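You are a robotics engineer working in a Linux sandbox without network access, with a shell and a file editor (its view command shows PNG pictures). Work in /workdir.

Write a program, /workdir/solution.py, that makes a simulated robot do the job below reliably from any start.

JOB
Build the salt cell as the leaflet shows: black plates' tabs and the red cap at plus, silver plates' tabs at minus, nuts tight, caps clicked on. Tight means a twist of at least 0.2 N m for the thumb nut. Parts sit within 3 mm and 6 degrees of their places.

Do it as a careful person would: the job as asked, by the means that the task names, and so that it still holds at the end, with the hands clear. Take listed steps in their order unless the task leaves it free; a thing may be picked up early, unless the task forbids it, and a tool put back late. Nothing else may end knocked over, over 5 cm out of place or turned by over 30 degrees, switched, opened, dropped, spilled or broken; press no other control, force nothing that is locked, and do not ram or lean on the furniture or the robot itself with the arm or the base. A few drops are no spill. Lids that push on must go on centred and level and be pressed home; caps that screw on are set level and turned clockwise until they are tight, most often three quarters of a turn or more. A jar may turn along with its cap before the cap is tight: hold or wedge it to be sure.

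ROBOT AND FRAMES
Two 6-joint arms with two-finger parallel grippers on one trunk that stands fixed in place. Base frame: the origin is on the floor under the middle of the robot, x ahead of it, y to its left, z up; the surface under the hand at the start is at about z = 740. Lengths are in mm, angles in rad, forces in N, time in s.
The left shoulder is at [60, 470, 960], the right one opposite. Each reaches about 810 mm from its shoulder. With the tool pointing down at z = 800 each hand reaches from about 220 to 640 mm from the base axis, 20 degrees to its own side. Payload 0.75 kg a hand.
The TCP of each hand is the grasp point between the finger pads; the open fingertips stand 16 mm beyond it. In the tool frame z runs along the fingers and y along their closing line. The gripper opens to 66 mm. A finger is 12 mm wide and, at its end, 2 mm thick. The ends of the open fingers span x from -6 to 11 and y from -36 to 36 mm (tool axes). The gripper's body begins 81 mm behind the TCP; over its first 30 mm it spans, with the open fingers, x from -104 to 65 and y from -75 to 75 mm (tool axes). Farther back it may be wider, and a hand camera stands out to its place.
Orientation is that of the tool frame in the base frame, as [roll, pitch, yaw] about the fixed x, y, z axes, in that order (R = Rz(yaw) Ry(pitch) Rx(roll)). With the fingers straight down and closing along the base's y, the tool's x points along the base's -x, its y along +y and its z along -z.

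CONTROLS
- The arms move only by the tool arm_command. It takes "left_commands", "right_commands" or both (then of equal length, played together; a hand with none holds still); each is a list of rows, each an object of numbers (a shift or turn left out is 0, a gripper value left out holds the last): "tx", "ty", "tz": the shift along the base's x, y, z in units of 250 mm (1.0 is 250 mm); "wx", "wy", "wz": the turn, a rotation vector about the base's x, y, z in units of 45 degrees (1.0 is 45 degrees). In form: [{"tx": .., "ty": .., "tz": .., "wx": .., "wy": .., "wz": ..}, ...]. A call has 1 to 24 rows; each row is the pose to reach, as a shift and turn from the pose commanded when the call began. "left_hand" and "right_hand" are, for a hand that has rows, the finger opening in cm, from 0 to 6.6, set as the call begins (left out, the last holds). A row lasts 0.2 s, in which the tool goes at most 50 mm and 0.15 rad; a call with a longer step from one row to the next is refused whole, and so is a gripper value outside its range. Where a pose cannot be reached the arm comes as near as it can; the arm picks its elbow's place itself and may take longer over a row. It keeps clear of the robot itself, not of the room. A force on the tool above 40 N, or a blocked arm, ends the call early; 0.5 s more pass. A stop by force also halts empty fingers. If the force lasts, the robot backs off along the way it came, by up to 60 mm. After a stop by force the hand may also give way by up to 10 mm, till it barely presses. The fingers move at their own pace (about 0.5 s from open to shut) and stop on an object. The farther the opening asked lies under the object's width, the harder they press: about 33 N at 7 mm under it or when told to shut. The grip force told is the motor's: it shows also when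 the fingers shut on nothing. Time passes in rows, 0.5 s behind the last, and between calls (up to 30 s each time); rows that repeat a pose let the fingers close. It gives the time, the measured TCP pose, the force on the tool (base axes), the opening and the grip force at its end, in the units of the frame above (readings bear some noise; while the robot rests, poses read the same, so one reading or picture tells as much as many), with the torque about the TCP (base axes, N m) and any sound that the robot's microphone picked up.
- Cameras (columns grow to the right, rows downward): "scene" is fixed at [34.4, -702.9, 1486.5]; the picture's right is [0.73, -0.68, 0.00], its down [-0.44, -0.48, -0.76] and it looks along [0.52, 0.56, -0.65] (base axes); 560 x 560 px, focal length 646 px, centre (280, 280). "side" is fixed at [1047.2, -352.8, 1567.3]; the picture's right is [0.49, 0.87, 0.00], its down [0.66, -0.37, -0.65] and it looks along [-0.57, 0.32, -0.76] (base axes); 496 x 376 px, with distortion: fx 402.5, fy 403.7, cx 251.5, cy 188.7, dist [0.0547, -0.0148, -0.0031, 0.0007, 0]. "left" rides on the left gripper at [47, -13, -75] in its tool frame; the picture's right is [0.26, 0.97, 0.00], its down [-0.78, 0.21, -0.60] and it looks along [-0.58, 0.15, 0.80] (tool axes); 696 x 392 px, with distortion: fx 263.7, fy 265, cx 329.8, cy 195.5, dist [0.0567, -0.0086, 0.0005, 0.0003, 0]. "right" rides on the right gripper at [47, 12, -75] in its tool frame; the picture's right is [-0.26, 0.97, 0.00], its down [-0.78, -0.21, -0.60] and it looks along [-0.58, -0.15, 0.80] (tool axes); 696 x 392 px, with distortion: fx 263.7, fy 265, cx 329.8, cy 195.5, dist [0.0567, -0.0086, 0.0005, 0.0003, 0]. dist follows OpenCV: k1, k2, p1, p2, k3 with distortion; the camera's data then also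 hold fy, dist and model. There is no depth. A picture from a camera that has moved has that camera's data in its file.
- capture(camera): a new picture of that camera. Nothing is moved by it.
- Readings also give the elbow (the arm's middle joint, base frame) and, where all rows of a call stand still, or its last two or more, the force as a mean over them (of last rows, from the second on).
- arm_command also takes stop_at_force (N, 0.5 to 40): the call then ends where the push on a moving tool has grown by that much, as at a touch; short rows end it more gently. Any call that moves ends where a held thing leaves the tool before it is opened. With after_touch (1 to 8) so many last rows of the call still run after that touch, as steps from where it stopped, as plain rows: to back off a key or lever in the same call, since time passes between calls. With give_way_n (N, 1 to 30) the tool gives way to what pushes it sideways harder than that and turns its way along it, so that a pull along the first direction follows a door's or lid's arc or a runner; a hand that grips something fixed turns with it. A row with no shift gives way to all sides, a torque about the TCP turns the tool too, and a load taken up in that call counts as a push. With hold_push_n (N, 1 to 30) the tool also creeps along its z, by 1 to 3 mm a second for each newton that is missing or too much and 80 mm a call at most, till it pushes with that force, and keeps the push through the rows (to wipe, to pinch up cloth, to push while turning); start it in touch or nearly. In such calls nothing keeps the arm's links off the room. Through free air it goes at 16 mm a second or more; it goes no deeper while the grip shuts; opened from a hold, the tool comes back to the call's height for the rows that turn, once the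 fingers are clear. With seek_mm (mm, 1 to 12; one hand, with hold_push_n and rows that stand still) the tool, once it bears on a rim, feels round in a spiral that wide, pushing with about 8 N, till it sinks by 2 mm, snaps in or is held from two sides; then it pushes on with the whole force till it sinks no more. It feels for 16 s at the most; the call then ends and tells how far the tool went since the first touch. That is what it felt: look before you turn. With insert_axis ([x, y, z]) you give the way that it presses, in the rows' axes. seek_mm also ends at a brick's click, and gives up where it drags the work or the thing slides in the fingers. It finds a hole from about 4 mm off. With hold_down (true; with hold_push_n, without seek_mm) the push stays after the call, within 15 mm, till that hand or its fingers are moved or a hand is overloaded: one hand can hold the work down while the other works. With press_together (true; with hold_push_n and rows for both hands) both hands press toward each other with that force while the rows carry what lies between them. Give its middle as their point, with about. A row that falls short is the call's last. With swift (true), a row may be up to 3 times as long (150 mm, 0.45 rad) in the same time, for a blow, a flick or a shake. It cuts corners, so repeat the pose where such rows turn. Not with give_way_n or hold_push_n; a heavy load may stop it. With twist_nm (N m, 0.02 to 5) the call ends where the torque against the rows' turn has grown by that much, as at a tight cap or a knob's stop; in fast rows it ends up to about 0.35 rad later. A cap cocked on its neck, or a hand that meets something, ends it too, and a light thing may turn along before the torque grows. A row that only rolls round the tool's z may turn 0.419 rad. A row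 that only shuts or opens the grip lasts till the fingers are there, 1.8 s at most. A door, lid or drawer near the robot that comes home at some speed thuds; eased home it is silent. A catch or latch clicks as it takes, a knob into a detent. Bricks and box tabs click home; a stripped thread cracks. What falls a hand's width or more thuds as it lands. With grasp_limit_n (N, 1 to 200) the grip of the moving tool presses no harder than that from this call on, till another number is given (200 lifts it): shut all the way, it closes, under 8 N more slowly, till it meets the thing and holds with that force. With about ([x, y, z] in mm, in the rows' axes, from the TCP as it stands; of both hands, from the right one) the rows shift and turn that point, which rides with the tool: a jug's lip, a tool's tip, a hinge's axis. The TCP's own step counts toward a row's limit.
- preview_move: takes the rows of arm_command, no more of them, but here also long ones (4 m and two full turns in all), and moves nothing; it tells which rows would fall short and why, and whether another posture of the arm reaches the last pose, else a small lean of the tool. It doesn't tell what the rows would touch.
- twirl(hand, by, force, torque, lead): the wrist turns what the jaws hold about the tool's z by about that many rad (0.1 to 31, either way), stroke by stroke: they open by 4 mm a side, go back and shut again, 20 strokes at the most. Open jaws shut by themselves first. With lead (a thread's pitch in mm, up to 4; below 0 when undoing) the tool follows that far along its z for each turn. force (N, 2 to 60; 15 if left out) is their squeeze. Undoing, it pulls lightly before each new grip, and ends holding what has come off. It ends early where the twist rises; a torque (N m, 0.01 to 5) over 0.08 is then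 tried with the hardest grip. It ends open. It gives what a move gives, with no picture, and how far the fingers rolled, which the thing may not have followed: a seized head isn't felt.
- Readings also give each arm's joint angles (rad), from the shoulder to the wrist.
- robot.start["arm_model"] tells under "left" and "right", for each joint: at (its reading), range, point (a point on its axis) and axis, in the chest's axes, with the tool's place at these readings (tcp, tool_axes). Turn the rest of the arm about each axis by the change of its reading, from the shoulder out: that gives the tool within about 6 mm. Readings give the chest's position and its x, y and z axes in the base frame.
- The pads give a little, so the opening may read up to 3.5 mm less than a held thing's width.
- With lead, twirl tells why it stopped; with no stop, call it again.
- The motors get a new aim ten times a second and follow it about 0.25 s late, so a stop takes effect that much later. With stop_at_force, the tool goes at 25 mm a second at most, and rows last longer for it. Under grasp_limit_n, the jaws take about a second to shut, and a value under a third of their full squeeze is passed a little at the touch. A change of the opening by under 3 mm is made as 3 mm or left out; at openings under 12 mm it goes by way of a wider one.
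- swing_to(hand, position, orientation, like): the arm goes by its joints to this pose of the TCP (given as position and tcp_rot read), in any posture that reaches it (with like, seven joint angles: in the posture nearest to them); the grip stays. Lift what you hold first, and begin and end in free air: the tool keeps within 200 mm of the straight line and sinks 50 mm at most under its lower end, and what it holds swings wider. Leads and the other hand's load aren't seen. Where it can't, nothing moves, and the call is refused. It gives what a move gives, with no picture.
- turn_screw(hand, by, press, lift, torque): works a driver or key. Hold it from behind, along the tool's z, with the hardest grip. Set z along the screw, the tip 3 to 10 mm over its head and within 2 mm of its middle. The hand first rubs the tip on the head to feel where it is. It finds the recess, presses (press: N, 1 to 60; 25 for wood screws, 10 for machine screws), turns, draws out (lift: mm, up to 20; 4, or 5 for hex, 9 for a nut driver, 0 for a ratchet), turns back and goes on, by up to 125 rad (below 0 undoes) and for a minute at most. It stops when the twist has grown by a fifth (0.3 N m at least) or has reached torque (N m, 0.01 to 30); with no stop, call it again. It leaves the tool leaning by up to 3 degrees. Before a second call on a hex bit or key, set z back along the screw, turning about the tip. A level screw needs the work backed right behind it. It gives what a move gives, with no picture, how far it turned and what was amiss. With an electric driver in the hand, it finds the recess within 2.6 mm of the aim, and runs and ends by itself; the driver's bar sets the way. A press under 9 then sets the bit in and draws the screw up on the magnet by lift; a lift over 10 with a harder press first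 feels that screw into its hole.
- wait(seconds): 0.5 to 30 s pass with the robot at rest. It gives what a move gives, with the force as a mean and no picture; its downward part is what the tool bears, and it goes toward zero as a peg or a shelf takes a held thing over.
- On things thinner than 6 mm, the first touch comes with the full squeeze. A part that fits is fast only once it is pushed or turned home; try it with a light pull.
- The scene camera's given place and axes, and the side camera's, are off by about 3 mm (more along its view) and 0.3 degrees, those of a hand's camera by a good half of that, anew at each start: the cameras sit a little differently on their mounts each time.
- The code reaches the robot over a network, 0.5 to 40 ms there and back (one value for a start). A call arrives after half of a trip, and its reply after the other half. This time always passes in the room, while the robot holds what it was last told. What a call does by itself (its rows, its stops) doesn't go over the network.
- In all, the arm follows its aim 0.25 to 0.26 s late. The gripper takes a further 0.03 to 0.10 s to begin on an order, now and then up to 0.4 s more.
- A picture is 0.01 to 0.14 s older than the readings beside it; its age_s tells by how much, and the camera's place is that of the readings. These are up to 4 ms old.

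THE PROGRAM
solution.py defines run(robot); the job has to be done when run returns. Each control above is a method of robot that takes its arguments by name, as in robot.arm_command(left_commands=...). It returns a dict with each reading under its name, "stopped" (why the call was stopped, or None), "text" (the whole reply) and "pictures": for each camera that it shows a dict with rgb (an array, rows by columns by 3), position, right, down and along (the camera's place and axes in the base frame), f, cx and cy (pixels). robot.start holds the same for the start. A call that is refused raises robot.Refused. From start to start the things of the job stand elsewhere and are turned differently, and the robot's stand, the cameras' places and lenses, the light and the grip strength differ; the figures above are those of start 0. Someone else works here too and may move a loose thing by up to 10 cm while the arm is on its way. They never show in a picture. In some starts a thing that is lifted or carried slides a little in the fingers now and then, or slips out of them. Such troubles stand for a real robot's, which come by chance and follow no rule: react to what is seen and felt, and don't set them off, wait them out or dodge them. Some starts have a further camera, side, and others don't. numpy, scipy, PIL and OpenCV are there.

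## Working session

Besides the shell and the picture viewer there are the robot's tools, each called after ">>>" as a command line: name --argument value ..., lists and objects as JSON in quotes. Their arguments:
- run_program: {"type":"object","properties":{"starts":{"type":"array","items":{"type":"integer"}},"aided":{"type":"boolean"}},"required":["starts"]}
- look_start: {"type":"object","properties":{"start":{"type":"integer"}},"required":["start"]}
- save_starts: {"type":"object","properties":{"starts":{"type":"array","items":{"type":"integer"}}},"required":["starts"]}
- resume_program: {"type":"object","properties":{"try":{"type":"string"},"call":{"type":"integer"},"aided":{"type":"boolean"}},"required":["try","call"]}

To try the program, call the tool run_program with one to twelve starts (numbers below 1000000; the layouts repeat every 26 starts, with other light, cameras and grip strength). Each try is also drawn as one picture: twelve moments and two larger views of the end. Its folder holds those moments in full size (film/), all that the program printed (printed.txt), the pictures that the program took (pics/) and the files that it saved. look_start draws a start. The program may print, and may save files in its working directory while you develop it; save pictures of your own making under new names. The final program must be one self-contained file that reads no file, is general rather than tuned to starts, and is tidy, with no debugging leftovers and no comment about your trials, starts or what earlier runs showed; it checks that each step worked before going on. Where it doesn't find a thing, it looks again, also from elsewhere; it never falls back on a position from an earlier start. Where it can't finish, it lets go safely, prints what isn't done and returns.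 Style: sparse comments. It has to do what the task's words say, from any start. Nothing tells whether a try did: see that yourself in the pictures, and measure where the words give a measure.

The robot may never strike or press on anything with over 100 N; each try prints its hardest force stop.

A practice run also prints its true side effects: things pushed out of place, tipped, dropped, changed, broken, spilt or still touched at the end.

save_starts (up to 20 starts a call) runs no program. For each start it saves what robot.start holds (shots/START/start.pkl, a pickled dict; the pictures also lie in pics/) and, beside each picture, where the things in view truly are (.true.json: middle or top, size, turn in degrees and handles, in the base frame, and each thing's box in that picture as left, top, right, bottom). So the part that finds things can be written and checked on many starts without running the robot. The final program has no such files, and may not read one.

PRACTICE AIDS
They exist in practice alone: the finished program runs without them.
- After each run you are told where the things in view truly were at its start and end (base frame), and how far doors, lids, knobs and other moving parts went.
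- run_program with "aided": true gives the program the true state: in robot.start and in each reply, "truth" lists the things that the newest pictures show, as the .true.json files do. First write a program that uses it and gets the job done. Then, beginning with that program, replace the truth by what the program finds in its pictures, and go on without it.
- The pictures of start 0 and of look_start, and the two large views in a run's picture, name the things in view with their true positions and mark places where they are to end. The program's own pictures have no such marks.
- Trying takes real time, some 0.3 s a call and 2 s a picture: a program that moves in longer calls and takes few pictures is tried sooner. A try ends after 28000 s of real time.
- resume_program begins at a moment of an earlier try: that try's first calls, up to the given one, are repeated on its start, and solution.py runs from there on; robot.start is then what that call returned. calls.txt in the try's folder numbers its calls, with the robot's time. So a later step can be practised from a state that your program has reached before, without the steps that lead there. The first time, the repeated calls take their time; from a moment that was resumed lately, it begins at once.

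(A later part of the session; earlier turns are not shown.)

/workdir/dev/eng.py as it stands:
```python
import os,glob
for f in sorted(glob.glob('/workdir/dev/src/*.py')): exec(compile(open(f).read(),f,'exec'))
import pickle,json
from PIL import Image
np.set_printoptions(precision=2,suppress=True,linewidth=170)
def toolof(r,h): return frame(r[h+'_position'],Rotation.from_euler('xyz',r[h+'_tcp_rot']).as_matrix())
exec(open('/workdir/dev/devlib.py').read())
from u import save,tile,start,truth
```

```bash
cd /workdir; cat dev/src/c_view.py dev/src/d_world.py
```

```text
# ---------------------------------------------------------------- pictures

# One finger in the tool frame, y counted outward from its pad: the tip, the waist and the knuckle.
FINGER_TIP = np.array([[-2.3, 0.2, 16], [7.9, 0.2, 16], [7.5, 2.1, 16], [-2.3, 2.1, 16]])
FINGER_WAIST = np.array([[-17.8, 4.3, -30], [17.2, 4.3, -30], [17.2, 21.2, -30], [-17.8, 21.2, -30]])
FINGER_KNUCKLE = np.array([[17, 2, -30], [20, 22, -32], [25, 42, -48], [29, 2, -48], [29, 42, -62],
                           [-26, 4, -62], [-26, 42, -62], [-18, 4, -30]])
RIMMED = [MATERIALS.index('white'), MATERIALS.index('yellow')]  # these show a rim even against their own flank


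def colour_features(rgb):
    light = rgb.mean(-1) + 0.15
    return np.stack([(rgb[..., 0] - rgb[..., 1]) / light, (rgb[..., 2] - rgb[..., 1]) / light,
                     np.log(np.maximum(light, 0.05) / 1.15)], -1)


def strangeness(features, material):
    """How many spreads a colour lies from a material's."""
    row = PALETTE[MATERIALS.index(material) if isinstance(material, str) else material]
    return norm((features - row[..., :3]) / row[..., 3:], axis=-1)


class View:
    """A picture taken from the pose `camera`. A hand's view also has the camera's mount and the opening."""

    def __init__(self, picture, camera, mount=None, opening=None):
        self.rgb = np.asarray(picture['rgb'], np.float32)
        self.focal = np.array([picture['f'], picture.get('fy', picture['f'])], float)
        self.centre = np.array([picture['cx'], picture['cy']], float)
        self.lens = np.array(picture.get('dist', np.zeros(5)), float)
        self.camera = camera
        self.image = None
        self.free = np.zeros(self.rgb.shape[:2], np.uint8)
        self.free[3:-3, 3:-3] = 1
        if mount is not None:
            self.mask_fingers(mount, opening)

    def pixels(self, points, camera=None):
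        p = carry(inv(self.camera if camera is None else camera), points)
        x, y = np.moveaxis(np.clip(p[..., :2] / np.maximum(p[..., 2:], 1), -1.9, 1.9), -1, 0)
        k1, k2, p1, p2, k3 = self.lens
        r2 = x * x + y * y
        scale = 1 + r2 * (k1 + r2 * (k2 + r2 * k3))
        bent = [x * scale + 2 * p1 * x * y + p2 * (r2 + 2 * x * x), y * scale + p1 * (r2 + 2 * y * y) + 2 * p2 * x * y]
        return np.where(p[..., 2:] > 5, np.stack(bent, -1) * self.focal + self.centre, -99)

    def rays(self, pixels):
        flat = (np.asarray(pixels, float).reshape(-1, 1, 2) - self.centre) / self.focal
        flat = cv2.undistortPoints(flat, np.eye(3), self.lens)[:, 0]
        return unit(np.c_[flat, np.ones(len(flat))] @ self.camera[:3, :3].T)

    def ground(self, pixels, z):
        rays, eye = self.rays(pixels), self.camera[:3, 3]
        return eye + rays * ((z - eye[2]) / np.minimum(rays[:, 2], -1e-3))[:, None]

    def mask_fingers(self, mount, opening):
        for side in SIDES:
            for part in (np.r_[FINGER_TIP, FINGER_WAIST], FINGER_KNUCKLE):
                points = (part + [0, opening / 2, 0]) * [1, side, 1]
                p = carry(inv(mount), points)
                hull = cv2.convexHull((p[:, :2] / np.maximum(p[:, 2:], 4)).astype(np.float32))[:, 0]
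                rim = np.concatenate([np.linspace(a, b, 30) for a, b in zip(hull, np.roll(hull, -1, 0))])
                rim = np.round(self.pixels(np.c_[rim, np.ones(len(rim))] * 50, np.eye(4))).astype(np.int32)
                cv2.fillPoly(self.free, [rim], 0)
                cv2.polylines(self.free, [rim], True, 0, 5)

    @staticmethod
    def sample(image, pixels, interpolation=cv2.INTER_LINEAR):
        flat = np.asarray(pixels, np.float32).reshape(-1, 2)
        grid = np.pad(flat, ((0, -len(flat) % 512 or 512), (0, 0))).reshape(-1, 512, 2)
        values = cv2.remap(image, grid[..., 0].copy(), grid[..., 1].copy(), interpolation)
        return values.reshape(-1, *image.shape[2:])[:len(flat)].reshape(np.shape(pixels)[:-1] + image.shape[2:])

    def visible(self, pixels):
        return self.sample(self.free, pixels, cv2.INTER_NEAREST) > 0

    def shows(self, solids, pose):
        spots = np.concatenate([np.linspace(solid.lo, solid.hi, 5) for solid in solids])
        return self.visible(self.pixels(carry(pose, spots))).any()

    def table_colour(self):
        x, y = np.meshgrid(np.arange(270, 720, 6.0), np.arange(-600, 450, 6.0))
        pixels = self.pixels(np.stack([x, y, np.full_like(x, TABLE)], -1).reshape(-1, 3))
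        seen = self.sample(self.rgb, pixels[self.visible(pixels)])
        seen = seen[(np.ptp(seen, axis=1) < 0.3 * seen.mean(1)) & (seen.mean(1) > 70)]
        return np.percentile(seen, 60, axis=0) if len(seen) > 200 else None

    def balance(self, white):
        self.image = (self.rgb / white).astype(np.float32)

    def cast(self, bodies, rays):
        """Distance and material of what each ray meets first. A body is a pair of solids and their pose."""
        depth, material = np.full(len(rays), np.inf), np.full(len(rays), -1)
        for solids, pose in bodies:
            origin, local = carry(inv(pose), self.camera[:3, 3]), rays @ pose[:3, :3]
            for solid in solids:
                distance = solid.hit(origin, local)
                nearer = distance < depth
                depth[nearer], material[nearer] = distance[nearer], solid.material
        return depth, material

    def model_edges(self, bodies):
        """The bodies' edges that should show: point, pixel, outward normal, pixels per mm, material, body."""
        eye = self.camera[:3, 3]
        rows = [np.zeros((0, 11))]
        for index, (solids, pose) in enumerate(bodies):
            R = pose[:3, :3]
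            for solid in solids:
                o = solid.outline(carry(inv(pose), eye))
                rows.append(np.c_[carry(pose, o[:, :3]), o[:, 3:6] @ R.T, o[:, 6:] @ R.T,
                                  np.tile([solid.material, index], (len(o), 1))])
        rows = np.concatenate(rows)
        rows = rows[self.visible(self.pixels(rows[:, :3]))]
        points, tangents, outward = rows[:, :3], rows[:, 3:6], rows[:, 6:9]
        material, owner = rows[:, 9].astype(int), rows[:, 10].astype(int)
        pixels = self.pixels(points)
        slopes = np.stack([(self.pixels(points + step) - pixels) * 20 for step in np.eye(3) / 20], -1)
        normals = unit(np.einsum('nij,nj->ni', slopes, tangents))[:, ::-1] * [1, -1]
        gain = np.einsum('ni,nij->nj', normals, slopes)
        sign = np.sign((gain * outward).sum(1))[:, None]
        normals, gain = normals * sign, gain * sign
        keep = np.ones(len(rows), bool)
        if len(rows):
            distance = norm(points - eye, axis=1)
            depth, inside = self.cast(bodies, self.rays(pixels - 1.2 * normals))
            behind, outside = self.cast(bodies, self.rays(pixels + 1.2 * normals))
            keep = (inside == material) & (abs(depth - distance) < 4) & (behind > distance - 2.5)
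            keep &= (outside != material) | np.isin(material, RIMMED) & (behind < distance + 6)
        return [a[keep] for a in (points, pixels, normals, gain, material, owner)]

    def picture_edges(self, pixels, normals, material, reach):
        """The three best steps in colour along each normal: their offsets in pixels and their weights."""
        steps = np.arange(-int(reach.max()) - 2.5, int(reach.max()) + 2.6, 0.5)
        line = pixels[:, None] + steps[:, None] * normals[:, None]
        along = (normals[:, ::-1] * [1, -1])[:, None]
        rgb = sum(self.sample(self.image, line + k * along) for k in (-1, 0, 1)) / 3
        free = self.visible(line)
        change = rgb[:, 2:] - rgb[:, :-2]
        change = (change[:, 2:] + 2 * change[:, 1:-1] + change[:, :-2])[:, 2:-2] / 4
        grey = change.mean(-1, keepdims=True)
        size = norm(grey + 2 * (change - grey), axis=-1)
        before, at, after = size[:, :-2], size[:, 1:-1], size[:, 2:]
        offsets = steps[5:-5] + 0.25 * np.clip((after - before) / (2 * at - before - after + 1e-6), -1, 1)
        odd = strangeness(colour_features(rgb), material[:, None])
        inner, outer = odd[:, 1:-9], odd[:, 9:-1]
        weight = (at >= before) & (at > after) & (abs(offsets) < reach[:, None]) & free[:, 1:-9] & free[:, 9:-1]
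        weight = weight * at ** 2 / (at ** 2 + 0.07 ** 2) / (1 + (inner / 3) ** 4) / (1 + np.exp(np.clip(2 * (inner - outer), -9, 9)))
        best = np.argsort(-weight, axis=1)[:, :3]
        return np.take_along_axis(offsets, best, 1), np.take_along_axis(weight, best, 1)

    def fit(self, bodies, basis, rounds=3):
        """Lays the bodies' edges on the picture's.

        basis[0] turns standard normal unknowns into the camera's twist, basis[1:] into the bodies'.
        Gives the unknowns, their covariance, and for each body its edges sought and found.
        """
        first = [self.camera] + [pose for _, pose in bodies]
        ones = np.eye(basis.shape[2])
        total, belief, information = np.zeros(len(ones)), ones, 0 * ones
        sought = found = np.zeros(len(bodies))
        for number in range(rounds):
            poses = [twisted(pose, twist) for pose, twist in zip(first, basis @ total)]
            self.camera = poses[0]
            points, pixels, normals, gain, material, owner = self.model_edges(
                [(solids, pose) for (solids, _), pose in zip(bodies, poses[1:])])
            if len(points) < 6:
                break
            J = -np.c_[gain, np.cross(points - poses[0][:3, 3], gain)] @ basis[0]
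            for index in np.unique(owner):
                own = owner == index
                J[own] += np.c_[gain[own], np.cross(points[own] - poses[index + 1][:3, 3], gain[own])] @ basis[index + 1]
            scatter = np.sqrt(((J @ belief) * J).sum(1))
            reach = np.clip(2.5 * scatter + 2, 3, 30)
            offsets, weights = self.picture_edges(pixels, normals, material, reach)
            step, information, agreed = agree(J, offsets, weights, total, belief, reach)
            total = total + step
            belief = inv(ones + information / (30 if number == 0 else 1))
            sought, found = np.bincount(owner, minlength=len(bodies)), np.bincount(owner, agreed, len(bodies))
        self.camera = first[0]
        return total, inv(ones + information), sought, found


def agree(J, offsets, weights, total, belief, reach):
    """The step that most edge candidates agree on, the information they give, and each edge's support."""
    def support(steps, width):
        miss = offsets - (steps @ J.T)[..., None]
        return weights * np.exp(-0.5 * (miss / width) ** 2)

    def cost(steps, width):
        return ((total + steps) ** 2).sum(-1) / 2 - np.log(support(steps, width).max(-1) + 0.15).sum(-1) / 3

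    starts = np.zeros((1, len(total)))
    if np.percentile(reach, 90) > 6:
        draws = np.random.default_rng(0).standard_normal((300, len(total))) @ np.linalg.cholesky(belief).T
        starts = np.r_[starts, draws[np.argsort(cost(draws, np.maximum(reach / 6, 1)[:, None]))[:4]]]
    results = []
    for step in starts:
        for width in np.geomspace(np.maximum(reach / 4, 1.0), 0.6, 9):
            share = support(step, width[:, None])
            share = share / (share.sum(1, keepdims=True) + 0.08)
            trust = (share * weights).sum(1) / (1.5 * width) ** 2
            target = (share * offsets).sum(1) / (share.sum(1) + 1e-9)
            information = J.T @ (J * trust[:, None])
            step = np.linalg.solve(np.eye(len(total)) + information, J.T @ (trust * target) - total)
        results.append((cost(step, 0.8), step, information))
    _, step, information = min(results, key=lambda r: r[0])
    return step, information, np.minimum(support(step, 1.0).max(1) * 2.5, 1)


# ---------------------------------------------------------------- what is known of the world

class Thing:
    """A part or a camera. `seat` is its pose on the hand that carries it, else in the base frame."""

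    def __init__(self, kind, seat, carrier=None):
        self.kind, self.seat, self.carrier = kind, seat, carrier
        self.solids = SHAPES.get(kind, [])
        self.slots = None
        self.sought, self.match = 0, 0.0

    @property
    def pose(self):
        return self.seat if self.carrier is None else self.carrier.pose @ self.seat

    @property
    def place(self):
        return self.pose[:3, 3]

    def slopes(self, size):
        """Its twist per unit of each of the world's unknowns."""
        if self.carrier is None:
            H, R = np.zeros((6, size)), np.eye(3)
        else:
            H, R = self.carrier.slopes(size), self.carrier.pose[:3, :3]
            H[:3] += np.cross(H[3:].T, R @ self.seat[:3, 3]).T
        H[:, self.slots] = np.kron(np.eye(2), R)
        return H

    def correct(self, change):
        self.seat = twisted(self.seat, change)


class World:
    """One Kalman filter over the arms' errors, the cameras' mounts and the parts' poses."""

    def __init__(self):
        self.members, self.things = [], []
        self.doubt = np.zeros((0, 0))

    def enrol(self, member, doubt):
        member.slots = slice(len(self.doubt), len(self.doubt) + len(doubt))
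        self.doubt = np.pad(self.doubt, (0, len(doubt)))
        self.members.append(member)
        self.reset(member.slots, doubt)
        return member

    def add(self, kind, pose, doubt):
        self.things.append(self.enrol(Thing(kind, pose), doubt))
        return self.things[-1]

    def reset(self, slots, doubt, kept=0.0):
        self.doubt[slots] *= kept
        self.doubt[:, slots] *= kept
        self.doubt[slots, slots] += doubt

    def put(self, thing, pose, doubt, carrier=None):
        thing.seat, thing.carrier = pose if carrier is None else inv(carrier.pose) @ pose, carrier
        self.reset(thing.slots, doubt)

    def observe(self, camera, view, least=0.55):
        """Fits the things in view, and learns from it if enough of their edges are found."""
        for thing in self.things:
            thing.sought, thing.match = 0, 0.0
            self.reset(thing.slots, spread([0.03, 0.03, 0], [0, 0, 0.02]), 1.0)
        seen = [thing for thing in self.things if view.shows(thing.solids, thing.pose)]
        root = np.linalg.cholesky(self.doubt + 1e-12 * np.eye(len(self.doubt)))
        while seen:
            basis = np.array([member.slopes(len(root)) for member in (camera, *seen)]) @ root
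            _, size, axes = np.linalg.svd((basis * TWIST_SCALE[:, None]).reshape(-1, len(root)), full_matrices=False)
            axes = axes[size > 0.05].T
            unknowns, left, sought, found = view.fit([(thing.solids, thing.pose) for thing in seen], basis @ axes)
            for thing, count, share in zip(seen, sought, found / np.maximum(sought, 12)):
                thing.sought, thing.match = count, share
            if found.sum() < max(least * sought.sum(), 15):
                break
            gain = root @ axes
            self.doubt -= gain @ (np.eye(len(left)) - left) @ gain.T
            for member in self.members:
                member.correct((gain @ unknowns)[member.slots])
            view.camera = camera.pose
            return True
        return False
```

```bash
cd /workdir; cat dev/src/e_arm.py dev/src/e_arm2.py
```

```text
# ---------------------------------------------------------------- arms

ELBOW = np.array([59.55, 0, 300])
UPPER, FORE, HAND = norm(ELBOW), 300.0, 199.8
CRANK = np.arctan2(ELBOW[0], ELBOW[2])
JOINT_READINGS = [0, 1, 3, 4, 5, 6]
JOINT_SIGNS = {'left': np.array([-1, 1, 1, -1, 1, -1]), 'right': np.ones(6)}
JOINT_LOW = np.array([-3.0, -1.7, 0.5, -2.9, 0.2, -3.03])
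JOINT_HIGH = np.array([3.0, 1.17, 3.0, 2.9, 2.12, 3.03])
ROW_KEYS = ('tx', 'ty', 'tz', 'wx', 'wy', 'wz')
ROW_UNITS = np.array([250, 250, 250, 45 * DEG, 45 * DEG, 45 * DEG])


def forward(q):
    """The tool's pose from the shoulder, and its twist per unit of each joint."""
    R0 = rot_z(q[0])
    R1 = R0 @ rot_y(q[1])
    R2 = R1 @ rot_y(q[2])
    R3 = R2 @ rot_z(q[3])
    R5 = R3 @ rot_y(q[4]) @ rot_z(q[5])
    elbow = R1 @ ELBOW
    wrist = elbow + R2[:, 2] * FORE
    tcp = wrist + R5[:, 2] * HAND
    axes = np.array([UP, R0[:, 1], R0[:, 1], R2[:, 2], R3[:, 1], R5[:, 2]])
    levers = tcp - np.array([0 * UP, 0 * UP, elbow, wrist, wrist, wrist])
    return frame(tcp, R5), np.c_[np.cross(axes, levers), axes].T


def inverse(pose):
    """Joint angles for a pose from the shoulder; out of reach, the arm is stretched toward it."""
    wrist = pose[:3, 3] - pose[:3, 2] * HAND
    bend = np.arccos(np.clip((wrist @ wrist - UPPER ** 2 - FORE ** 2) / (2 * UPPER * FORE), -1, 1))
    lean = np.arctan2(norm(wrist[:2]), wrist[2]) - np.arctan2(FORE * np.sin(bend), UPPER + FORE * np.cos(bend))
    M = (rot_z(heading(wrist)) @ rot_y(lean + bend)).T @ pose[:3, :3]
    return np.array([heading(wrist), lean - CRANK, bend + CRANK, np.arctan2(M[1, 2], M[0, 2]),
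                     np.arccos(np.clip(M[2, 2], -1, 1)), np.arctan2(M[2, 1], -M[2, 0])])


def loads(q):
    """A measure of the torque that the arm's weight puts on each joint."""
    elbow, wrist = UPPER * np.sin(q[1] + CRANK), FORE * np.sin(q[1] + q[2])
    across = np.cos(q[1] + q[2]) * np.cos(q[3]) * np.sin(q[4]) + np.sin(q[1] + q[2]) * np.cos(q[4])
    roll = -np.sin(q[1] + q[2]) * np.sin(q[3]) * np.sin(q[4])
    pitch = np.sin(q[1] + q[2]) * np.cos(q[3]) * np.cos(q[4]) + np.cos(q[1] + q[2]) * np.sin(q[4])
    return np.array([0, 3 * elbow + 2 * wrist + 100 * across, 2 * wrist + 100 * across, 100 * roll, 100 * pitch, 0]) / 300


def pointing(azimuth, tilt, roll=0.0):
    """Tool axes: fingers down, leaning by `tilt` toward `azimuth`. At a roll of pi the camera is on top."""
    return rot_z(azimuth) @ rot_y(np.pi - tilt) @ rot_z(roll)


def between(A, B, count):
    twist = twist_between(A, B)
    return [twisted(A, twist * (k + 1) / count) for k in range(count)]


def pose_of_camera(picture):
    axes = np.array([picture['right'], picture['down'], picture['along']]).T
    return frame(picture['position'], Rotation.from_matrix(axes).as_matrix())


class Arm:
    """One arm, steered in joint space: its aim leads each joint by that joint's sag and friction."""

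    SAG = np.array([0, -6.4, -2.7, -23, -20, 0]) * 1e-3
    FRICTION = np.array([2.7, 7, 6.5, 4.7, 4.7, 4.2]) * 1e-3
    FRICTION_PER_LOAD = np.array([0, 3.8, 0, 0, 0, 0]) * 1e-3
    LEAD_LIMIT = np.array([4, 10, 6, 5, 5, 5]) * 1e-3
    SLACK = np.array([0.5, 0.7, 0.7, 0.3, 0.3, 0.3]) * 1e-3
    # Errors of the readings: joint offsets, give under load, the shoulder's twist, and a passing twist of the tool.
    OFFSETS, GIVE, STAND, PASSING = slice(0, 6), slice(6, 12), slice(12, 18), slice(18, 24)
    ERROR_SIZES = np.r_[np.array([10, 10, 10, 40, 45, 50, 0, 1.5, 3, 6, 6, 0]) * 1e-3,
                        8, 6, 3, 0.005, 0.005, 0.002, 0.3, 0.3, 0.3, 0.0012, 0.0012, 0.0012]

    def __init__(self, robot, world, side):
        self.robot, self.world, self.side = robot, world, side
        start = robot.start
        self.shoulder = np.add(start['chest position'], start['arm_model'][side]['point'][1])
        self.errors = np.zeros(24)
        self.slots = None
        world.enrol(self, np.diag(self.ERROR_SIZES ** 2))
        self.reply, self.q = start, self.joints(start)
        self.way, self.lead = np.zeros(6), np.zeros((3, 6))
        self.aim = self.aim_for(self.q, self.way)
        self.pose = self.tool(self.q)
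        mount = inv(shifted(forward(self.q)[0], self.shoulder)) @ pose_of_camera(start['pictures'][side])
        self.camera = world.enrol(Thing(side, mount, self), spread(1.7, 0.2))
        self.white = None

    def joints(self, reply):
        return np.array(reply[self.side + '_joint angles'])[JOINT_READINGS] * JOINT_SIGNS[self.side]

    @property
    def opening(self):
        return self.reply[self.side + '_gripper_width']

    def tool(self, q):
        """Where the tool truly is at these joint readings."""
        e = self.errors
        T = forward(q + e[self.OFFSETS] + e[self.GIVE] * loads(q))[0]
        return twisted(twisted(frame(self.shoulder), e[self.STAND]) @ T, e[self.PASSING])

    def solve(self, pose):
        """The joint readings at which the tool truly has this pose."""
        e = self.errors
        q = inverse(inv(twisted(frame(self.shoulder), e[self.STAND])) @ twisted(pose, -e[self.PASSING]))
        q = q - e[self.OFFSETS]
        return q - e[self.GIVE] * loads(q - e[self.GIVE] * loads(q))

    def reaches(self, q):
        return bool(np.all((JOINT_LOW < q) & (q < JOINT_HIGH)))

    def slopes(self, size):
        T, J = forward(self.q + self.errors[self.OFFSETS])
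        stand = np.eye(6)
        stand[:3, 3:] = np.cross(np.eye(3), T[:3, 3]).T
        H = np.zeros((6, size))
        H[:, self.slots] = np.c_[J, J * loads(self.q), stand, np.eye(6)]
        return H

    def correct(self, change):
        self.errors += change
        self.pose = self.tool(self.q)

    def aim_for(self, q, way):
        load = loads(q)
        lead = self.lead[way.astype(int), np.arange(6)]
        return q + self.SAG * load + way * (self.FRICTION + self.FRICTION_PER_LOAD * abs(load)) + lead

    def send(self, aims, opening, options):
        """Plays joint aims as rows. Tells why the robot stopped, if it did."""
        rows = []
        for before, aim in zip([self.aim] + aims, aims):
            step = twist_between(forward(before)[0], forward(aim)[0])
            rows += list(np.linspace(before, aim, int(max(norm(step[:3]) / 42, norm(step[3:]) / 0.125)) + 2)[1:])
        if opening is not None:
            options = {**options, self.side + '_hand': float(np.clip(opening, 0, 66)) / 10}
        for first in range(0, len(rows), 24):
            start = forward(self.aim)[0]
            commands = [dict(zip(ROW_KEYS, (twist_between(start, forward(aim)[0]) / ROW_UNITS).tolist()))
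                        for aim in rows[first:first + 24]]
            self.reply = self.robot.arm_command(**{self.side + '_commands': commands}, **options)
            self.aim = rows[first:first + 24][-1]
            if self.reply['stopped']:
                return self.reply['stopped']
        return None

    def follow(self, path, opening=None, pause=0, free=True, **options):
        """Leads the joints along a path, after `pause` rows for the fingers. In free air it learns their friction."""
        aims, q, way = [self.aim] * pause, self.q, self.way
        for number, target in enumerate(path):
            moves = ((target - q) * way > 0) | (abs(target - q) > self.SLACK)
            way = np.where(moves, np.sign(target - q), way)
            if number == 0 and (way != self.way).any():
                aims.append(self.aim_for(q, way))
            q = np.where(moves, target, q)
            aims.append(self.aim_for(q, way))
        stopped = self.send(aims + aims[-1:], opening, options)
        read = self.joints(self.reply)
        now = np.where(abs(read - q) < 0.9e-3, q, read)
        if stopped:
            self.aim, way = read, np.zeros(6)
        elif free and len(path):
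            lead = self.lead[way.astype(int), np.arange(6)] + q - now
            self.lead[way.astype(int), np.arange(6)] = np.clip(lead, -self.LEAD_LIMIT, self.LEAD_LIMIT)
        self.way = way
        self.arrive(now)
        return stopped

    def arrive(self, q):
        kept = np.exp(-norm(q - self.q) / 0.25)
        J = forward(q)[1] * np.minimum(0.4 * abs(q - self.q) + 1e-4, 0.55e-3)
        passing = slice(self.slots.start + self.PASSING.start, self.slots.stop)
        self.world.reset(passing, (1 - kept ** 2) * np.diag(self.ERROR_SIZES[self.PASSING] ** 2) + J @ J.T, kept)
        self.errors[self.PASSING] *= kept
        self.q, self.pose = q, self.tool(q)

    def line(self, start, end, step=25.0):
        twist = twist_between(start, end)
        count = int(max(norm(twist[:3]), 250 * norm(twist[3:])) / step) + 1
        return [self.solve(pose) for pose in between(start, end, count)]

    def go(self, pose, step=25.0, **options):
        return self.follow(self.line(self.pose, pose, step), **options)

    def grip(self, opening, **options):
        return self.follow([], opening, pause=3, **options)

    def look(self):
        picture = self.robot.capture(camera=self.side)['pictures'][self.side]
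        view = View(picture, self.camera.pose, self.camera.seat, self.opening)
        if self.white is None:
            self.white = view.table_colour()
        view.balance(self.white)
        view.fitted = self.world.observe(self.camera, view)
        return view


# ---------------------------------------------------------------- moving clear of things

def shell(x, y, z, step):
    """Points on the faces of a box."""
    grid = np.stack(np.meshgrid(*[np.linspace(a, b, int((b - a) / step) + 2) for a, b in (x, y, z)], indexing='ij'), -1)
    skin = np.ones(grid.shape[:3], bool)
    skin[1:-1, 1:-1, 1:-1] = False
    return grid[skin]


HOUSING = np.concatenate([shell((-36, 28), (-75, 75), (-112, -72), 11), shell((-105, -36), (-23, 23), (-138, -90), 11),
                          shell((28, 64), (0, 24), (-94, -68), 11), shell((-30, 30), (-35, 35), (-215, -112), 14)])
FINGER = np.concatenate([*np.linspace(FINGER_TIP, FINGER_WAIST, 11),
                         shell((-20, 20), (4, 24), (-48, -30), 8), shell((-26, 28), (2, 42), (-72, -48), 9)])
HOUSING_MARGIN = 3.0
LEAFLET_BEHIND, LEAFLET_SIDE = 135, 300


class Hand(Arm):
    """An arm that plans its way among the known things."""

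    @property
    def load(self):
        return next((thing for thing in self.world.things if thing.carrier is self), None)

    def outer_points(self, opening, load):
        """Points on the hand and on a load (solids and seat), each with the margin it needs."""
        fingers = np.concatenate([(FINGER + [0, opening / 2, 0]) * [1, side, 1] for side in SIDES])
        parts = [HOUSING * [1, -np.sign(self.shoulder[1]), 1], fingers]
        if load is not None:
            parts += [carry(load[1], shell(*zip(solid.lo, solid.hi), 9)) for solid in load[0]]
        points = np.concatenate(parts)
        return points, (np.arange(len(points)) < len(HOUSING)) * HOUSING_MARGIN

    def room(self, poses, opening, load=None, spare=(), floor=TABLE):
        """For each tool pose, the gap between the hand and the nearest thing, up to 30 mm."""
        points, margins = self.outer_points(opening, load)
        poses = np.asarray(poses)
        points = points @ poses[:, :3, :3].transpose(0, 2, 1) + poses[:, None, :3, 3]
        gaps = np.minimum(points[..., 2] - floor, 40)
        for thing in self.world.things:
            if thing.carrier is None and thing not in spare:
                local = carry(inv(thing.pose), points)
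                low, high = np.min([s.lo for s in thing.solids], 0), np.max([s.hi for s in thing.solids], 0)
                near = np.all((local > low - 35) & (local < high + 35), -1)
                for solid in thing.solids if near.any() else ():
                    gaps[near] = np.minimum(gaps[near], solid.distance(local[near]))
        return np.minimum((gaps - margins).min(1), 30)

    def raised(self, pose, height, pull):
        """Joints for this pose at a height, drawn in toward the shoulder as far as is needed to reach it."""
        inward = unit((self.shoulder - pose[:3, 3]) * [1, 1, 0])
        for more in range(0, 100, 5):
            q = self.solve(shifted(pose, max(height - pose[2, 3], 0) * UP + (pull + more) * inward))
            if q[2] > 0.6:
                break
        return q

    def route(self, goal):
        """Joint path up, across and down to a pose, or None."""
        load = self.load and (self.load.solids, self.load.seat)
        end = self.solve(goal)
        needed = np.clip(self.room([self.pose, goal], self.opening, load) - 1, None, 6)
        for pull in (0, 70, 140):
            for height in (0, 790, 820, 850, 880, 920, 970):
                a, b = self.raised(self.pose, height, pull), self.raised(goal, height, pull)
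                legs = [self.joint_line(self.q, a), self.joint_line(a, b), self.joint_line(b, end)]
                if all(self.reaches(q) for q in (a, b)) and all(
                        self.passes(leg, load, gap) for leg, gap in zip(legs, (needed[0], 14, needed[1]))):
                    return [*legs[0], a, *legs[1], b, *legs[2]]
        return None

    def joint_line(self, a, b):
        step = twist_between(forward(a)[0], forward(b)[0])
        count = int(max(norm(step[:3]) / 22, abs(b - a).max() / 0.09)) + 1
        return list(np.linspace(a, b, count + 1)[1:])

    def passes(self, path, load, gap):
        return self.room([self.tool(q) for q in path], self.opening, load).min() >= gap

    def travel(self, goal, **options):
        path = self.route(goal)
        if path is None:
            raise Trouble('no clear way')
        return self.follow(path, **options)
```

```bash
cd /workdir; cat dev/src/f_find.py; for f in mk.sh devlib.py devrun.py xh.py x1.py x2.py; do echo "#### $f"; cat dev/$f; done
```

```text
# ---------------------------------------------------------------- finding things

RACK_TOP = TABLE + 14
STOCK = {'cell': 1, 'black plate': 3, 'silver plate': 2, 'bar': 1, 'nut': 2, 'red cap': 1, 'black cap': 1, 'ring': 8}
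CAP_RADIUS, CAP_LENGTH = 7, 18
REACH = 745
GRID = 1.5
GRID_X, GRID_Y = np.meshgrid(np.arange(170, 830, GRID), np.arange(-760, 620, GRID), indexing='ij')
WITHIN_REACH = np.hypot(GRID_X - 60, abs(GRID_Y) - 470) < REACH


def resting(kind, x, y, yaw, level):
    if 'cap' in kind:
        R = rot_z(yaw) @ rot_x(-np.pi / 2)
        return frame(np.array([x, y, level + CAP_RADIUS]) - R[:, 2] * CAP_LENGTH / 2, R)
    return frame((x, y, level), rot_z(yaw))


def stencils(kind, yaw):
    """For each height of a kind's main colour: a filter that rewards its face and punishes what lies around it."""
    main = 'teal' if kind == 'cell' else MATERIALS[SHAPES[kind][0].material]
    faces = [s for s in SHAPES[kind] if MATERIALS[s.material] == main and s.edges]
    if 'cap' in kind:
        faces = [box(main, (-CAP_RADIUS, CAP_RADIUS), (-CAP_LENGTH / 2, CAP_LENGTH / 2), (0, CAP_RADIUS))]
    half = int(max(norm(np.maximum(abs(s.lo), abs(s.hi))[:2]) for s in faces) / GRID) + 6
    spots = np.stack(np.meshgrid(*[np.arange(-half, half + 1) * GRID] * 2, [0], indexing='ij'), -1)[:, :, 0] @ rot_z(yaw)
    gaps = [s.distance(spots + s.middle * UP) for s in faces]
    outside = np.min(gaps, 0)
    filters = []
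    for top in sorted({s.hi[2] for s in faces}):
        gap = np.min([g for g, s in zip(gaps, faces) if s.hi[2] == top], 0)
        face, around = gap < 0, (outside > 1) & (gap < 7)
        hole = np.any([norm(spots[..., :2] - (x, y), axis=-1) < r - 0.5 for x, y, r in faces[0].holes] or [0 * face], 0)
        face &= ~hole
        weights = face / face.sum() - around / around.sum()
        if kind == 'ring':
            weights = (weights + face / face.sum() - hole / hole.sum()) / 2
        filters.append((top, weights.astype(np.float32)))
    return main, filters


def candidates(view, kind, level, area):
    """Poses at which the picture's colours look like this kind, the best first."""
    features = colour_features(view.image)
    yaws = [0] if kind in ('ring', 'nut') else np.arange(0, np.pi * (1 if kind == 'bar' or 'cap' in kind else 2), 7.5 * DEG)
    rows, columns = np.nonzero(area)
    window = np.s_[max(rows.min() - 60, 0):rows.max() + 60, max(columns.min() - 60, 0):columns.max() + 60]
    x, y = GRID_X[window], GRID_Y[window]
    maps, scores = {}, []
    for yaw in yaws:
        main, filters = stencils(kind, yaw)
        for top, _ in filters:
            if top not in maps:
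                pixels = view.pixels(np.stack([x, y, np.full_like(x, level + top)], -1))
                seen = view.sample(features, pixels)
                like = seen[..., 2] + seen[..., 1] - seen[..., 0] if kind == 'ring' else np.exp(-strangeness(seen, main) ** 2 / 8)
                maps[top] = (like * view.visible(pixels)).astype(np.float32)
        scores.append(np.mean([cv2.filter2D(maps[top], -1, weights) for top, weights in filters], 0))
    best, turn = np.max(scores, 0) * area[window], np.argmax(scores, 0)
    peaks = np.argwhere((best == cv2.dilate(best, np.ones((11, 11)))) & (best > 0.1))
    peaks = sorted(map(tuple, peaks), key=lambda peak: -best[peak])[:6 * STOCK[kind]]
    return [(best[peak], resting(kind, x[peak], y[peak], yaws[turn[peak]], level)) for peak in peaks]


def try_out(view, kind, pose, others, doubt):
    """Fits one thing alone. Gives the share of its edges that are found, and its pose."""
    basis = np.zeros((len(others) + 2, 6, 6))
    basis[1] = np.sqrt(doubt)
    unknowns, _, sought, found = view.fit([(SHAPES[kind], pose), *others], basis)
    whole = sum(len(solid.outline(carry(inv(pose), view.camera[:3, 3]))) for solid in SHAPES[kind])
    return found[0] / max(sought[0], 0.45 * whole), twisted(pose, basis[1] @ unknowns)
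#### mk.sh
#!/bin/sh
cd /workdir/dev; cat src/*.py devlib.py devrun.py "$@" > /workdir/solution.py; python -m py_compile /workdir/solution.py
#### devlib.py

import pickle, time
np.set_printoptions(precision=2,suppress=True,linewidth=170)
KIND={'anode plate':'black plate','cathode plate':'silver plate','clamp bar':'bar','spacer ring':'ring','thumb nut':'nut'}
def tpose(t):
    y=t['yaw']*DEG;c=np.array(t['centre'],float);c[2]=t['foot_top_z'][0]
    if 'plate' in t['name']:
        R=rot_z(y+np.pi/2);return frame(c-R[:,1]*10.9,R)
    return frame(c,rot_z(y-np.pi/2))
def draw(v,bodies,s=1.5,box=None):
    im=cv2.resize((v.rgb*np.where(v.free>0,1,.7)[...,None]).astype(np.uint8),None,fx=s,fy=s,interpolation=cv2.INTER_CUBIC)
    pts,px,n,g,m,o=v.model_edges(bodies)
    if len(px):
        off,w=v.picture_edges(px,n,m,np.full(len(px),3.));ok=(w*np.exp(-.5*off**2)).max(1)>.2
        for p,k in zip(px,ok): cv2.circle(im,tuple(np.round((p+.5)*s-.5).astype(int)),1,(0,255,0) if k else (255,0,255),-1)
    if box is not None: im=im[int(box[1]*s):int(box[3]*s),int(box[0]*s):int(box[2]*s)]
    return im
def bodies_of(w): return [(t.solids,t.pose) for t in w.things]
def tw(t): return np.r_[t[:3],t[3:]/DEG]
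#### devrun.py

class Spy:
    def __init__(s,rb): s.rb=rb;s.start=rb.start;s.Refused=rb.Refused;s.log=[];s.n=0;s.truth=None
    def arm_command(s,**k):
        r=s.rb.arm_command(**k);s.n+=1;s.last=r
        if r['stopped']: print('  STOP',s.n,r['stopped'])
        for key in r:
            if 'reach' in key or 'sound' in key or 'heard' in key or 'micro' in key: print('  ',s.n,key,r[key])
        return r
    def capture(s,camera):
        r=s.rb.capture(camera=camera);s.n+=1;s.truth=r.get('truth');return r
    def __getattr__(s,k): return getattr(s.rb,k)
NPIC=[0]
def snap(v,w,tag,s=1.5):
    NPIC[0]+=1
    cv2.imwrite('d%03d_%s.jpg'%(NPIC[0],tag),draw(v,bodies_of(w),s)[...,::-1],[1,92])
def raw(rb,cam,tag):
    NPIC[0]+=1;p=rb.capture(camera=cam)['pictures'][cam]
    cv2.imwrite('d%03d_%s.png'%(NPIC[0],tag),np.asarray(p['rgb'])[...,::-1]);return p
def keep(name,w,*more):
    A=[m for m in w.members if isinstance(m,Arm)];R=[a.robot for a in A]
    st=dict(doubt=w.doubt,members=[{k:(getattr(v,'side',None) if k=='carrier' else {kk:vv for kk,vv in v.items() if kk not in('truth','pictures')} if k=='reply' else v) for k,v in m.__dict__.items() if k not in('robot','world','camera','solids')} for m in w.members],things=[w.members.index(t) for t in w.things],more=more)
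    pickle.dump(st,open(name+'.pkl','wb'));print('kept',name,'at call',R[0].n)
def restore(path,rb):
    st=pickle.load(open(path,'rb'));w=World();w.doubt=st['doubt'];arms={}
    for d in st['members']:
        if 'side' in d:
            m=Hand.__new__(Hand);m.__dict__.update(d);m.robot,m.world=rb,w;arms[m.side]=m
        else:
            m=Thing.__new__(Thing);m.__dict__.update(d);m.solids=SHAPES.get(m.kind,[])
        w.members.append(m)
    for m in w.members:
        if isinstance(m,Thing):
            m.carrier=arms.get(m.carrier)
            if m.kind in arms: arms[m.kind].camera=m
    w.things=[w.members[i] for i in st['things']]
    return w,arms
#### xh.py

def radial(a,p): return heading(np.asarray(p)[:2]-a.shoulder[:2])
def viewpose(a,target,dist,az,tilt,roll,off=14):
    R=pointing(radial(a,target)+az*DEG,tilt*DEG,roll*DEG);ray=R@rot_y(-off*DEG)@UP
    return frame(np.array(target)-ray*dist-R@a.camera.seat[:3,3],R)
def setup(rb,cellxy,tr):
    w=World();arms={h:Hand(rb,w,h) for h in('left','right')}
    w.add('cell',frame((*cellxy,TABLE)),spread([.5,.5,.05],[.02,.02,.1]))
    for t in tr: w.add(KIND[t['name']],tpose(t),spread([1,1,.1],[.05,.05,.7]))
    return w,arms
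def calibrate(a,w,targets,rb):
    for target,dist,az,tilt,roll in targets:
        T=viewpose(a,target,dist,az,tilt,roll)
        if not a.reaches(a.solve(T)): print('unreach',a.solve(T));continue
        a.travel(T);p0=a.camera.pose;v=a.look()
        print(a.side,v.fitted,tw(twist_between(p0,a.camera.pose)),'err',tw(twist_between(T,a.pose)),a.lead[1]*1e3,a.lead[2]*1e3)
#### x1.py

def radial(a,p): return heading(np.asarray(p)[:2]-a.shoulder[:2])
def viewpose(a,target,dist,az,tilt,roll,off=14):
    R=pointing(radial(a,target)+az*DEG,tilt*DEG,roll*DEG);ray=R@rot_y(-off*DEG)@UP
    return frame(np.array(target)-ray*dist-R@a.camera.seat[:3,3],R)
def setup(rb,cellxy,tr):
    w=World();arms={h:Hand(rb,w,h) for h in('left','right')}
    w.add('cell',frame((*cellxy,TABLE)),spread([.5,.5,.05],[.02,.02,.1]))
    for t in tr: w.add(KIND[t['name']],tpose(t),spread([1,1,.1],[.05,.05,.7]))
    return w,arms
def calibrate(a,w,targets,rb):
    for target,dist,az,tilt,roll in targets:
        T=viewpose(a,target,dist,az,tilt,roll)
        if not a.reaches(a.solve(T)): print('unreach',a.solve(T));continue
        a.travel(T);p0=a.camera.pose;v=a.look()
        print(a.side,v.fitted,tw(twist_between(p0,a.camera.pose)),'err',tw(twist_between(T,a.pose)),a.lead[1]*1e3,a.lead[2]*1e3)
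def run(robot):
    rb=Spy(robot);import json,glob
    tr={}
    for f in glob.glob('/workdir/shots/0/pics/*.true.json'):
        for t in json.load(open(f))['things']: tr[tuple(t['centre'])]=t
    w,arms=setup(rb,(550,-100),tr.values());a=arms['right'];b=arms['left']
    b.follow(b.joint_line(b.q,b.solve(frame((200,620,1000),pointing(45*DEG,0)))))
    c=[550,-90,760];k=[590,-330,755]
    calibrate(a,w,[(c,260,0,0,0),(k,240,0,10,-70),(c,220,35,30,-150),(c,200,60,30,-170),(k,200,-40,30,160),(c,240,-20,20,100),(k,200,30,20,40),(c,200,20,0,-20)],rb)
    print(a.errors[:6]*1e3,a.camera.seat[:3,3])
    keep('cal',w)
    # close-ups
    for name,X,tilt,roll,dist in [('nut',[445,-197,755],36,170,100),('ring',[468,-301,748],36,170,100),('rod',[550,-140,830],30,0,100),('rod',[550,-140,825],50,170,95),('rod',[550,-140,825],40,0,70)]:
        T=viewpose(a,X,dist,-15,tilt,roll,25 if dist>80 else 33)
        print(name,a.solve(T),a.room([T],66))
        if a.reaches(a.solve(T)) and a.room([T],66)>2:
            a.travel(T);v=a.look();snap(v,w,name);raw(rb,'right',name)
    for X in ([424,-12,747],[302,35,747]):
      for az,tilt,roll in((-15,30,170),(0,10,0),(-60,30,170)):
        T=viewpose(a,X,125,az,tilt,roll,20)
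        if a.reaches(a.solve(T)) and a.room([T],66)>2:
            a.travel(T);v=a.look();p=raw(rb,'right','cap');pickle.dump((p,a.camera.pose,a.camera.seat,a.white),open('cap%d.pkl'%NPIC[0],'wb'))
#### x2.py
def run(robot):
    rb=Spy(robot);w,arms=restore('/workdir/runs/007_start0/cal.pkl',rb);a=arms['right'];a.lead[:]=0
    rng=np.random.default_rng(0);LOG=[]
    for X,tilt in(([550,-60,845],36),([560,-140,850],25)):
        T=frame(X,pointing(radial(a,X)-18*DEG,tilt*DEG,np.pi));print(a.solve(T));a.travel(T,free=False);q0=a.q.copy();aim=a.aim.copy();way=a.way.copy();qm=q0.copy()
        for i in range(36):
            if i%3==0: d=np.where(qm>q0,-1,1)*np.where(rng.random(6)<.85,1,-1)
            way=d*1.;qm=qm+d*rng.uniform(.5,3,6)*1e-3
            a.send([a.aim_for(qm,way)]*(1 if i<24 else 3),None,{});r=a.joints(a.reply);a.arrive(r);v=a.look()
            LOG.append((qm.copy(),way,a.aim.copy(),r,a.solve(a.pose)+np.linalg.solve(forward(r)[1],a.errors[18:]),a.reply['right_contact_force']))
    pickle.dump(LOG,open('log.pkl','wb'))
```

View /workdir/start0/pics/000_side.png

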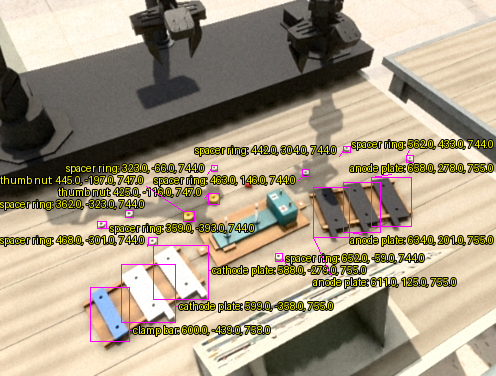

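View /workdir/start0/pics/000_scene.png

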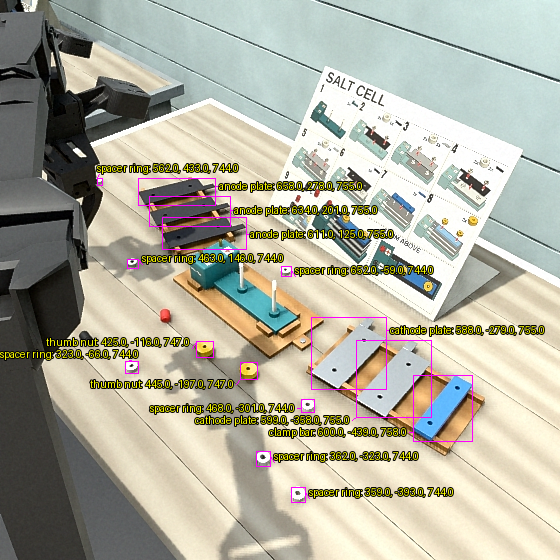

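```bash
cd /workdir; cat dev/t12.py; ls runs/008_start0 runs/007_start0 | head -80; head -30 runs/008_start0/calls.txt | cut -c1-250
```

```text
from eng import *
np.set_printoptions(precision=1,suppress=True,linewidth=200,formatter={'float':lambda x:'%5.1f'%x})
L=pickle.load(open('/workdir/runs/008_start0/log.pkl','rb'))
U=np.array([1,1,1,1e3,1e3,1e3])
for S in (L[:36],L[36:]):
  prev=None;E=[];RD=[]
  for qm,way,aim,r,true,F in S:
    e=twist_between(forward(aim)[0],forward(aim+r-qm)[0])*U
    if prev is not None:
        row=twist_between(forward(prev)[0],forward(aim)[0]);rd=(np.round(row/ROW_UNITS,2)*ROW_UNITS-row)*U
        if S[0] is L[36]: print('row',row*U,' err',e,' d',e-pe,' round',rd)
        E.append(np.r_[e,e-pe,row*U,rd])
    prev,pe=aim,e
  E=np.array(E);print('std',E[:,:6].std(0),'dstd',E[:,6:12].std(0));print('corr round',np.array([np.corrcoef(E[:,6+i],E[:,18+i])[0,1] for i in range(6)])*10,'corr row',np.array([np.corrcoef(E[:,6+i],E[:,12+i])[0,1] for i in range(6)])*10)
runs/007_start0:
cal.pkl
calls.txt
cap10.pkl
cap11.pkl
cap12.pkl
cap13.pkl
cap14.pkl
cap9.pkl
d001_nut.jpg
d002_nut.png
d003_rod.jpg
d004_rod.png
d005_rod.jpg
d006_rod.png
d007_rod.jpg
d008_rod.png
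d009_cap.png
d010_cap.png
d011_cap.png
d012_cap.png
d013_cap.png
d014_cap.png
film
film.png
pics
printed.txt
solution.py

runs/008_start0:
calls.txt
film
film.png
log.pkl
pics
printed.txt
solution.py
1 5.2 s arm_command
2 10.6 s arm_command
3 12.5 s arm_command
4 12.6 s capture
5 18.3 s arm_command
6 23.6 s arm_command
7 23.7 s capture
8 27.2 s arm_command
9 27.2 s capture
10 32.8 s arm_command
11 38.1 s arm_command
12 39.1 s arm_command
13 39.1 s capture
14 44.7 s arm_command
15 50.1 s arm_command
16 51.8 s arm_command
17 51.8 s capture
18 57.6 s arm_command
19 59.8 s arm_command
20 59.8 s capture
21 65.4 s arm_command
22 68.3 s arm_command
23 69.1 s arm_command
24 69.1 s capture
25 70.0 s arm_command
26 70.1 s capture
27 70.9 s arm_command
28 71.0 s capture
29 71.9 s arm_command
30 71.9 s capture
```

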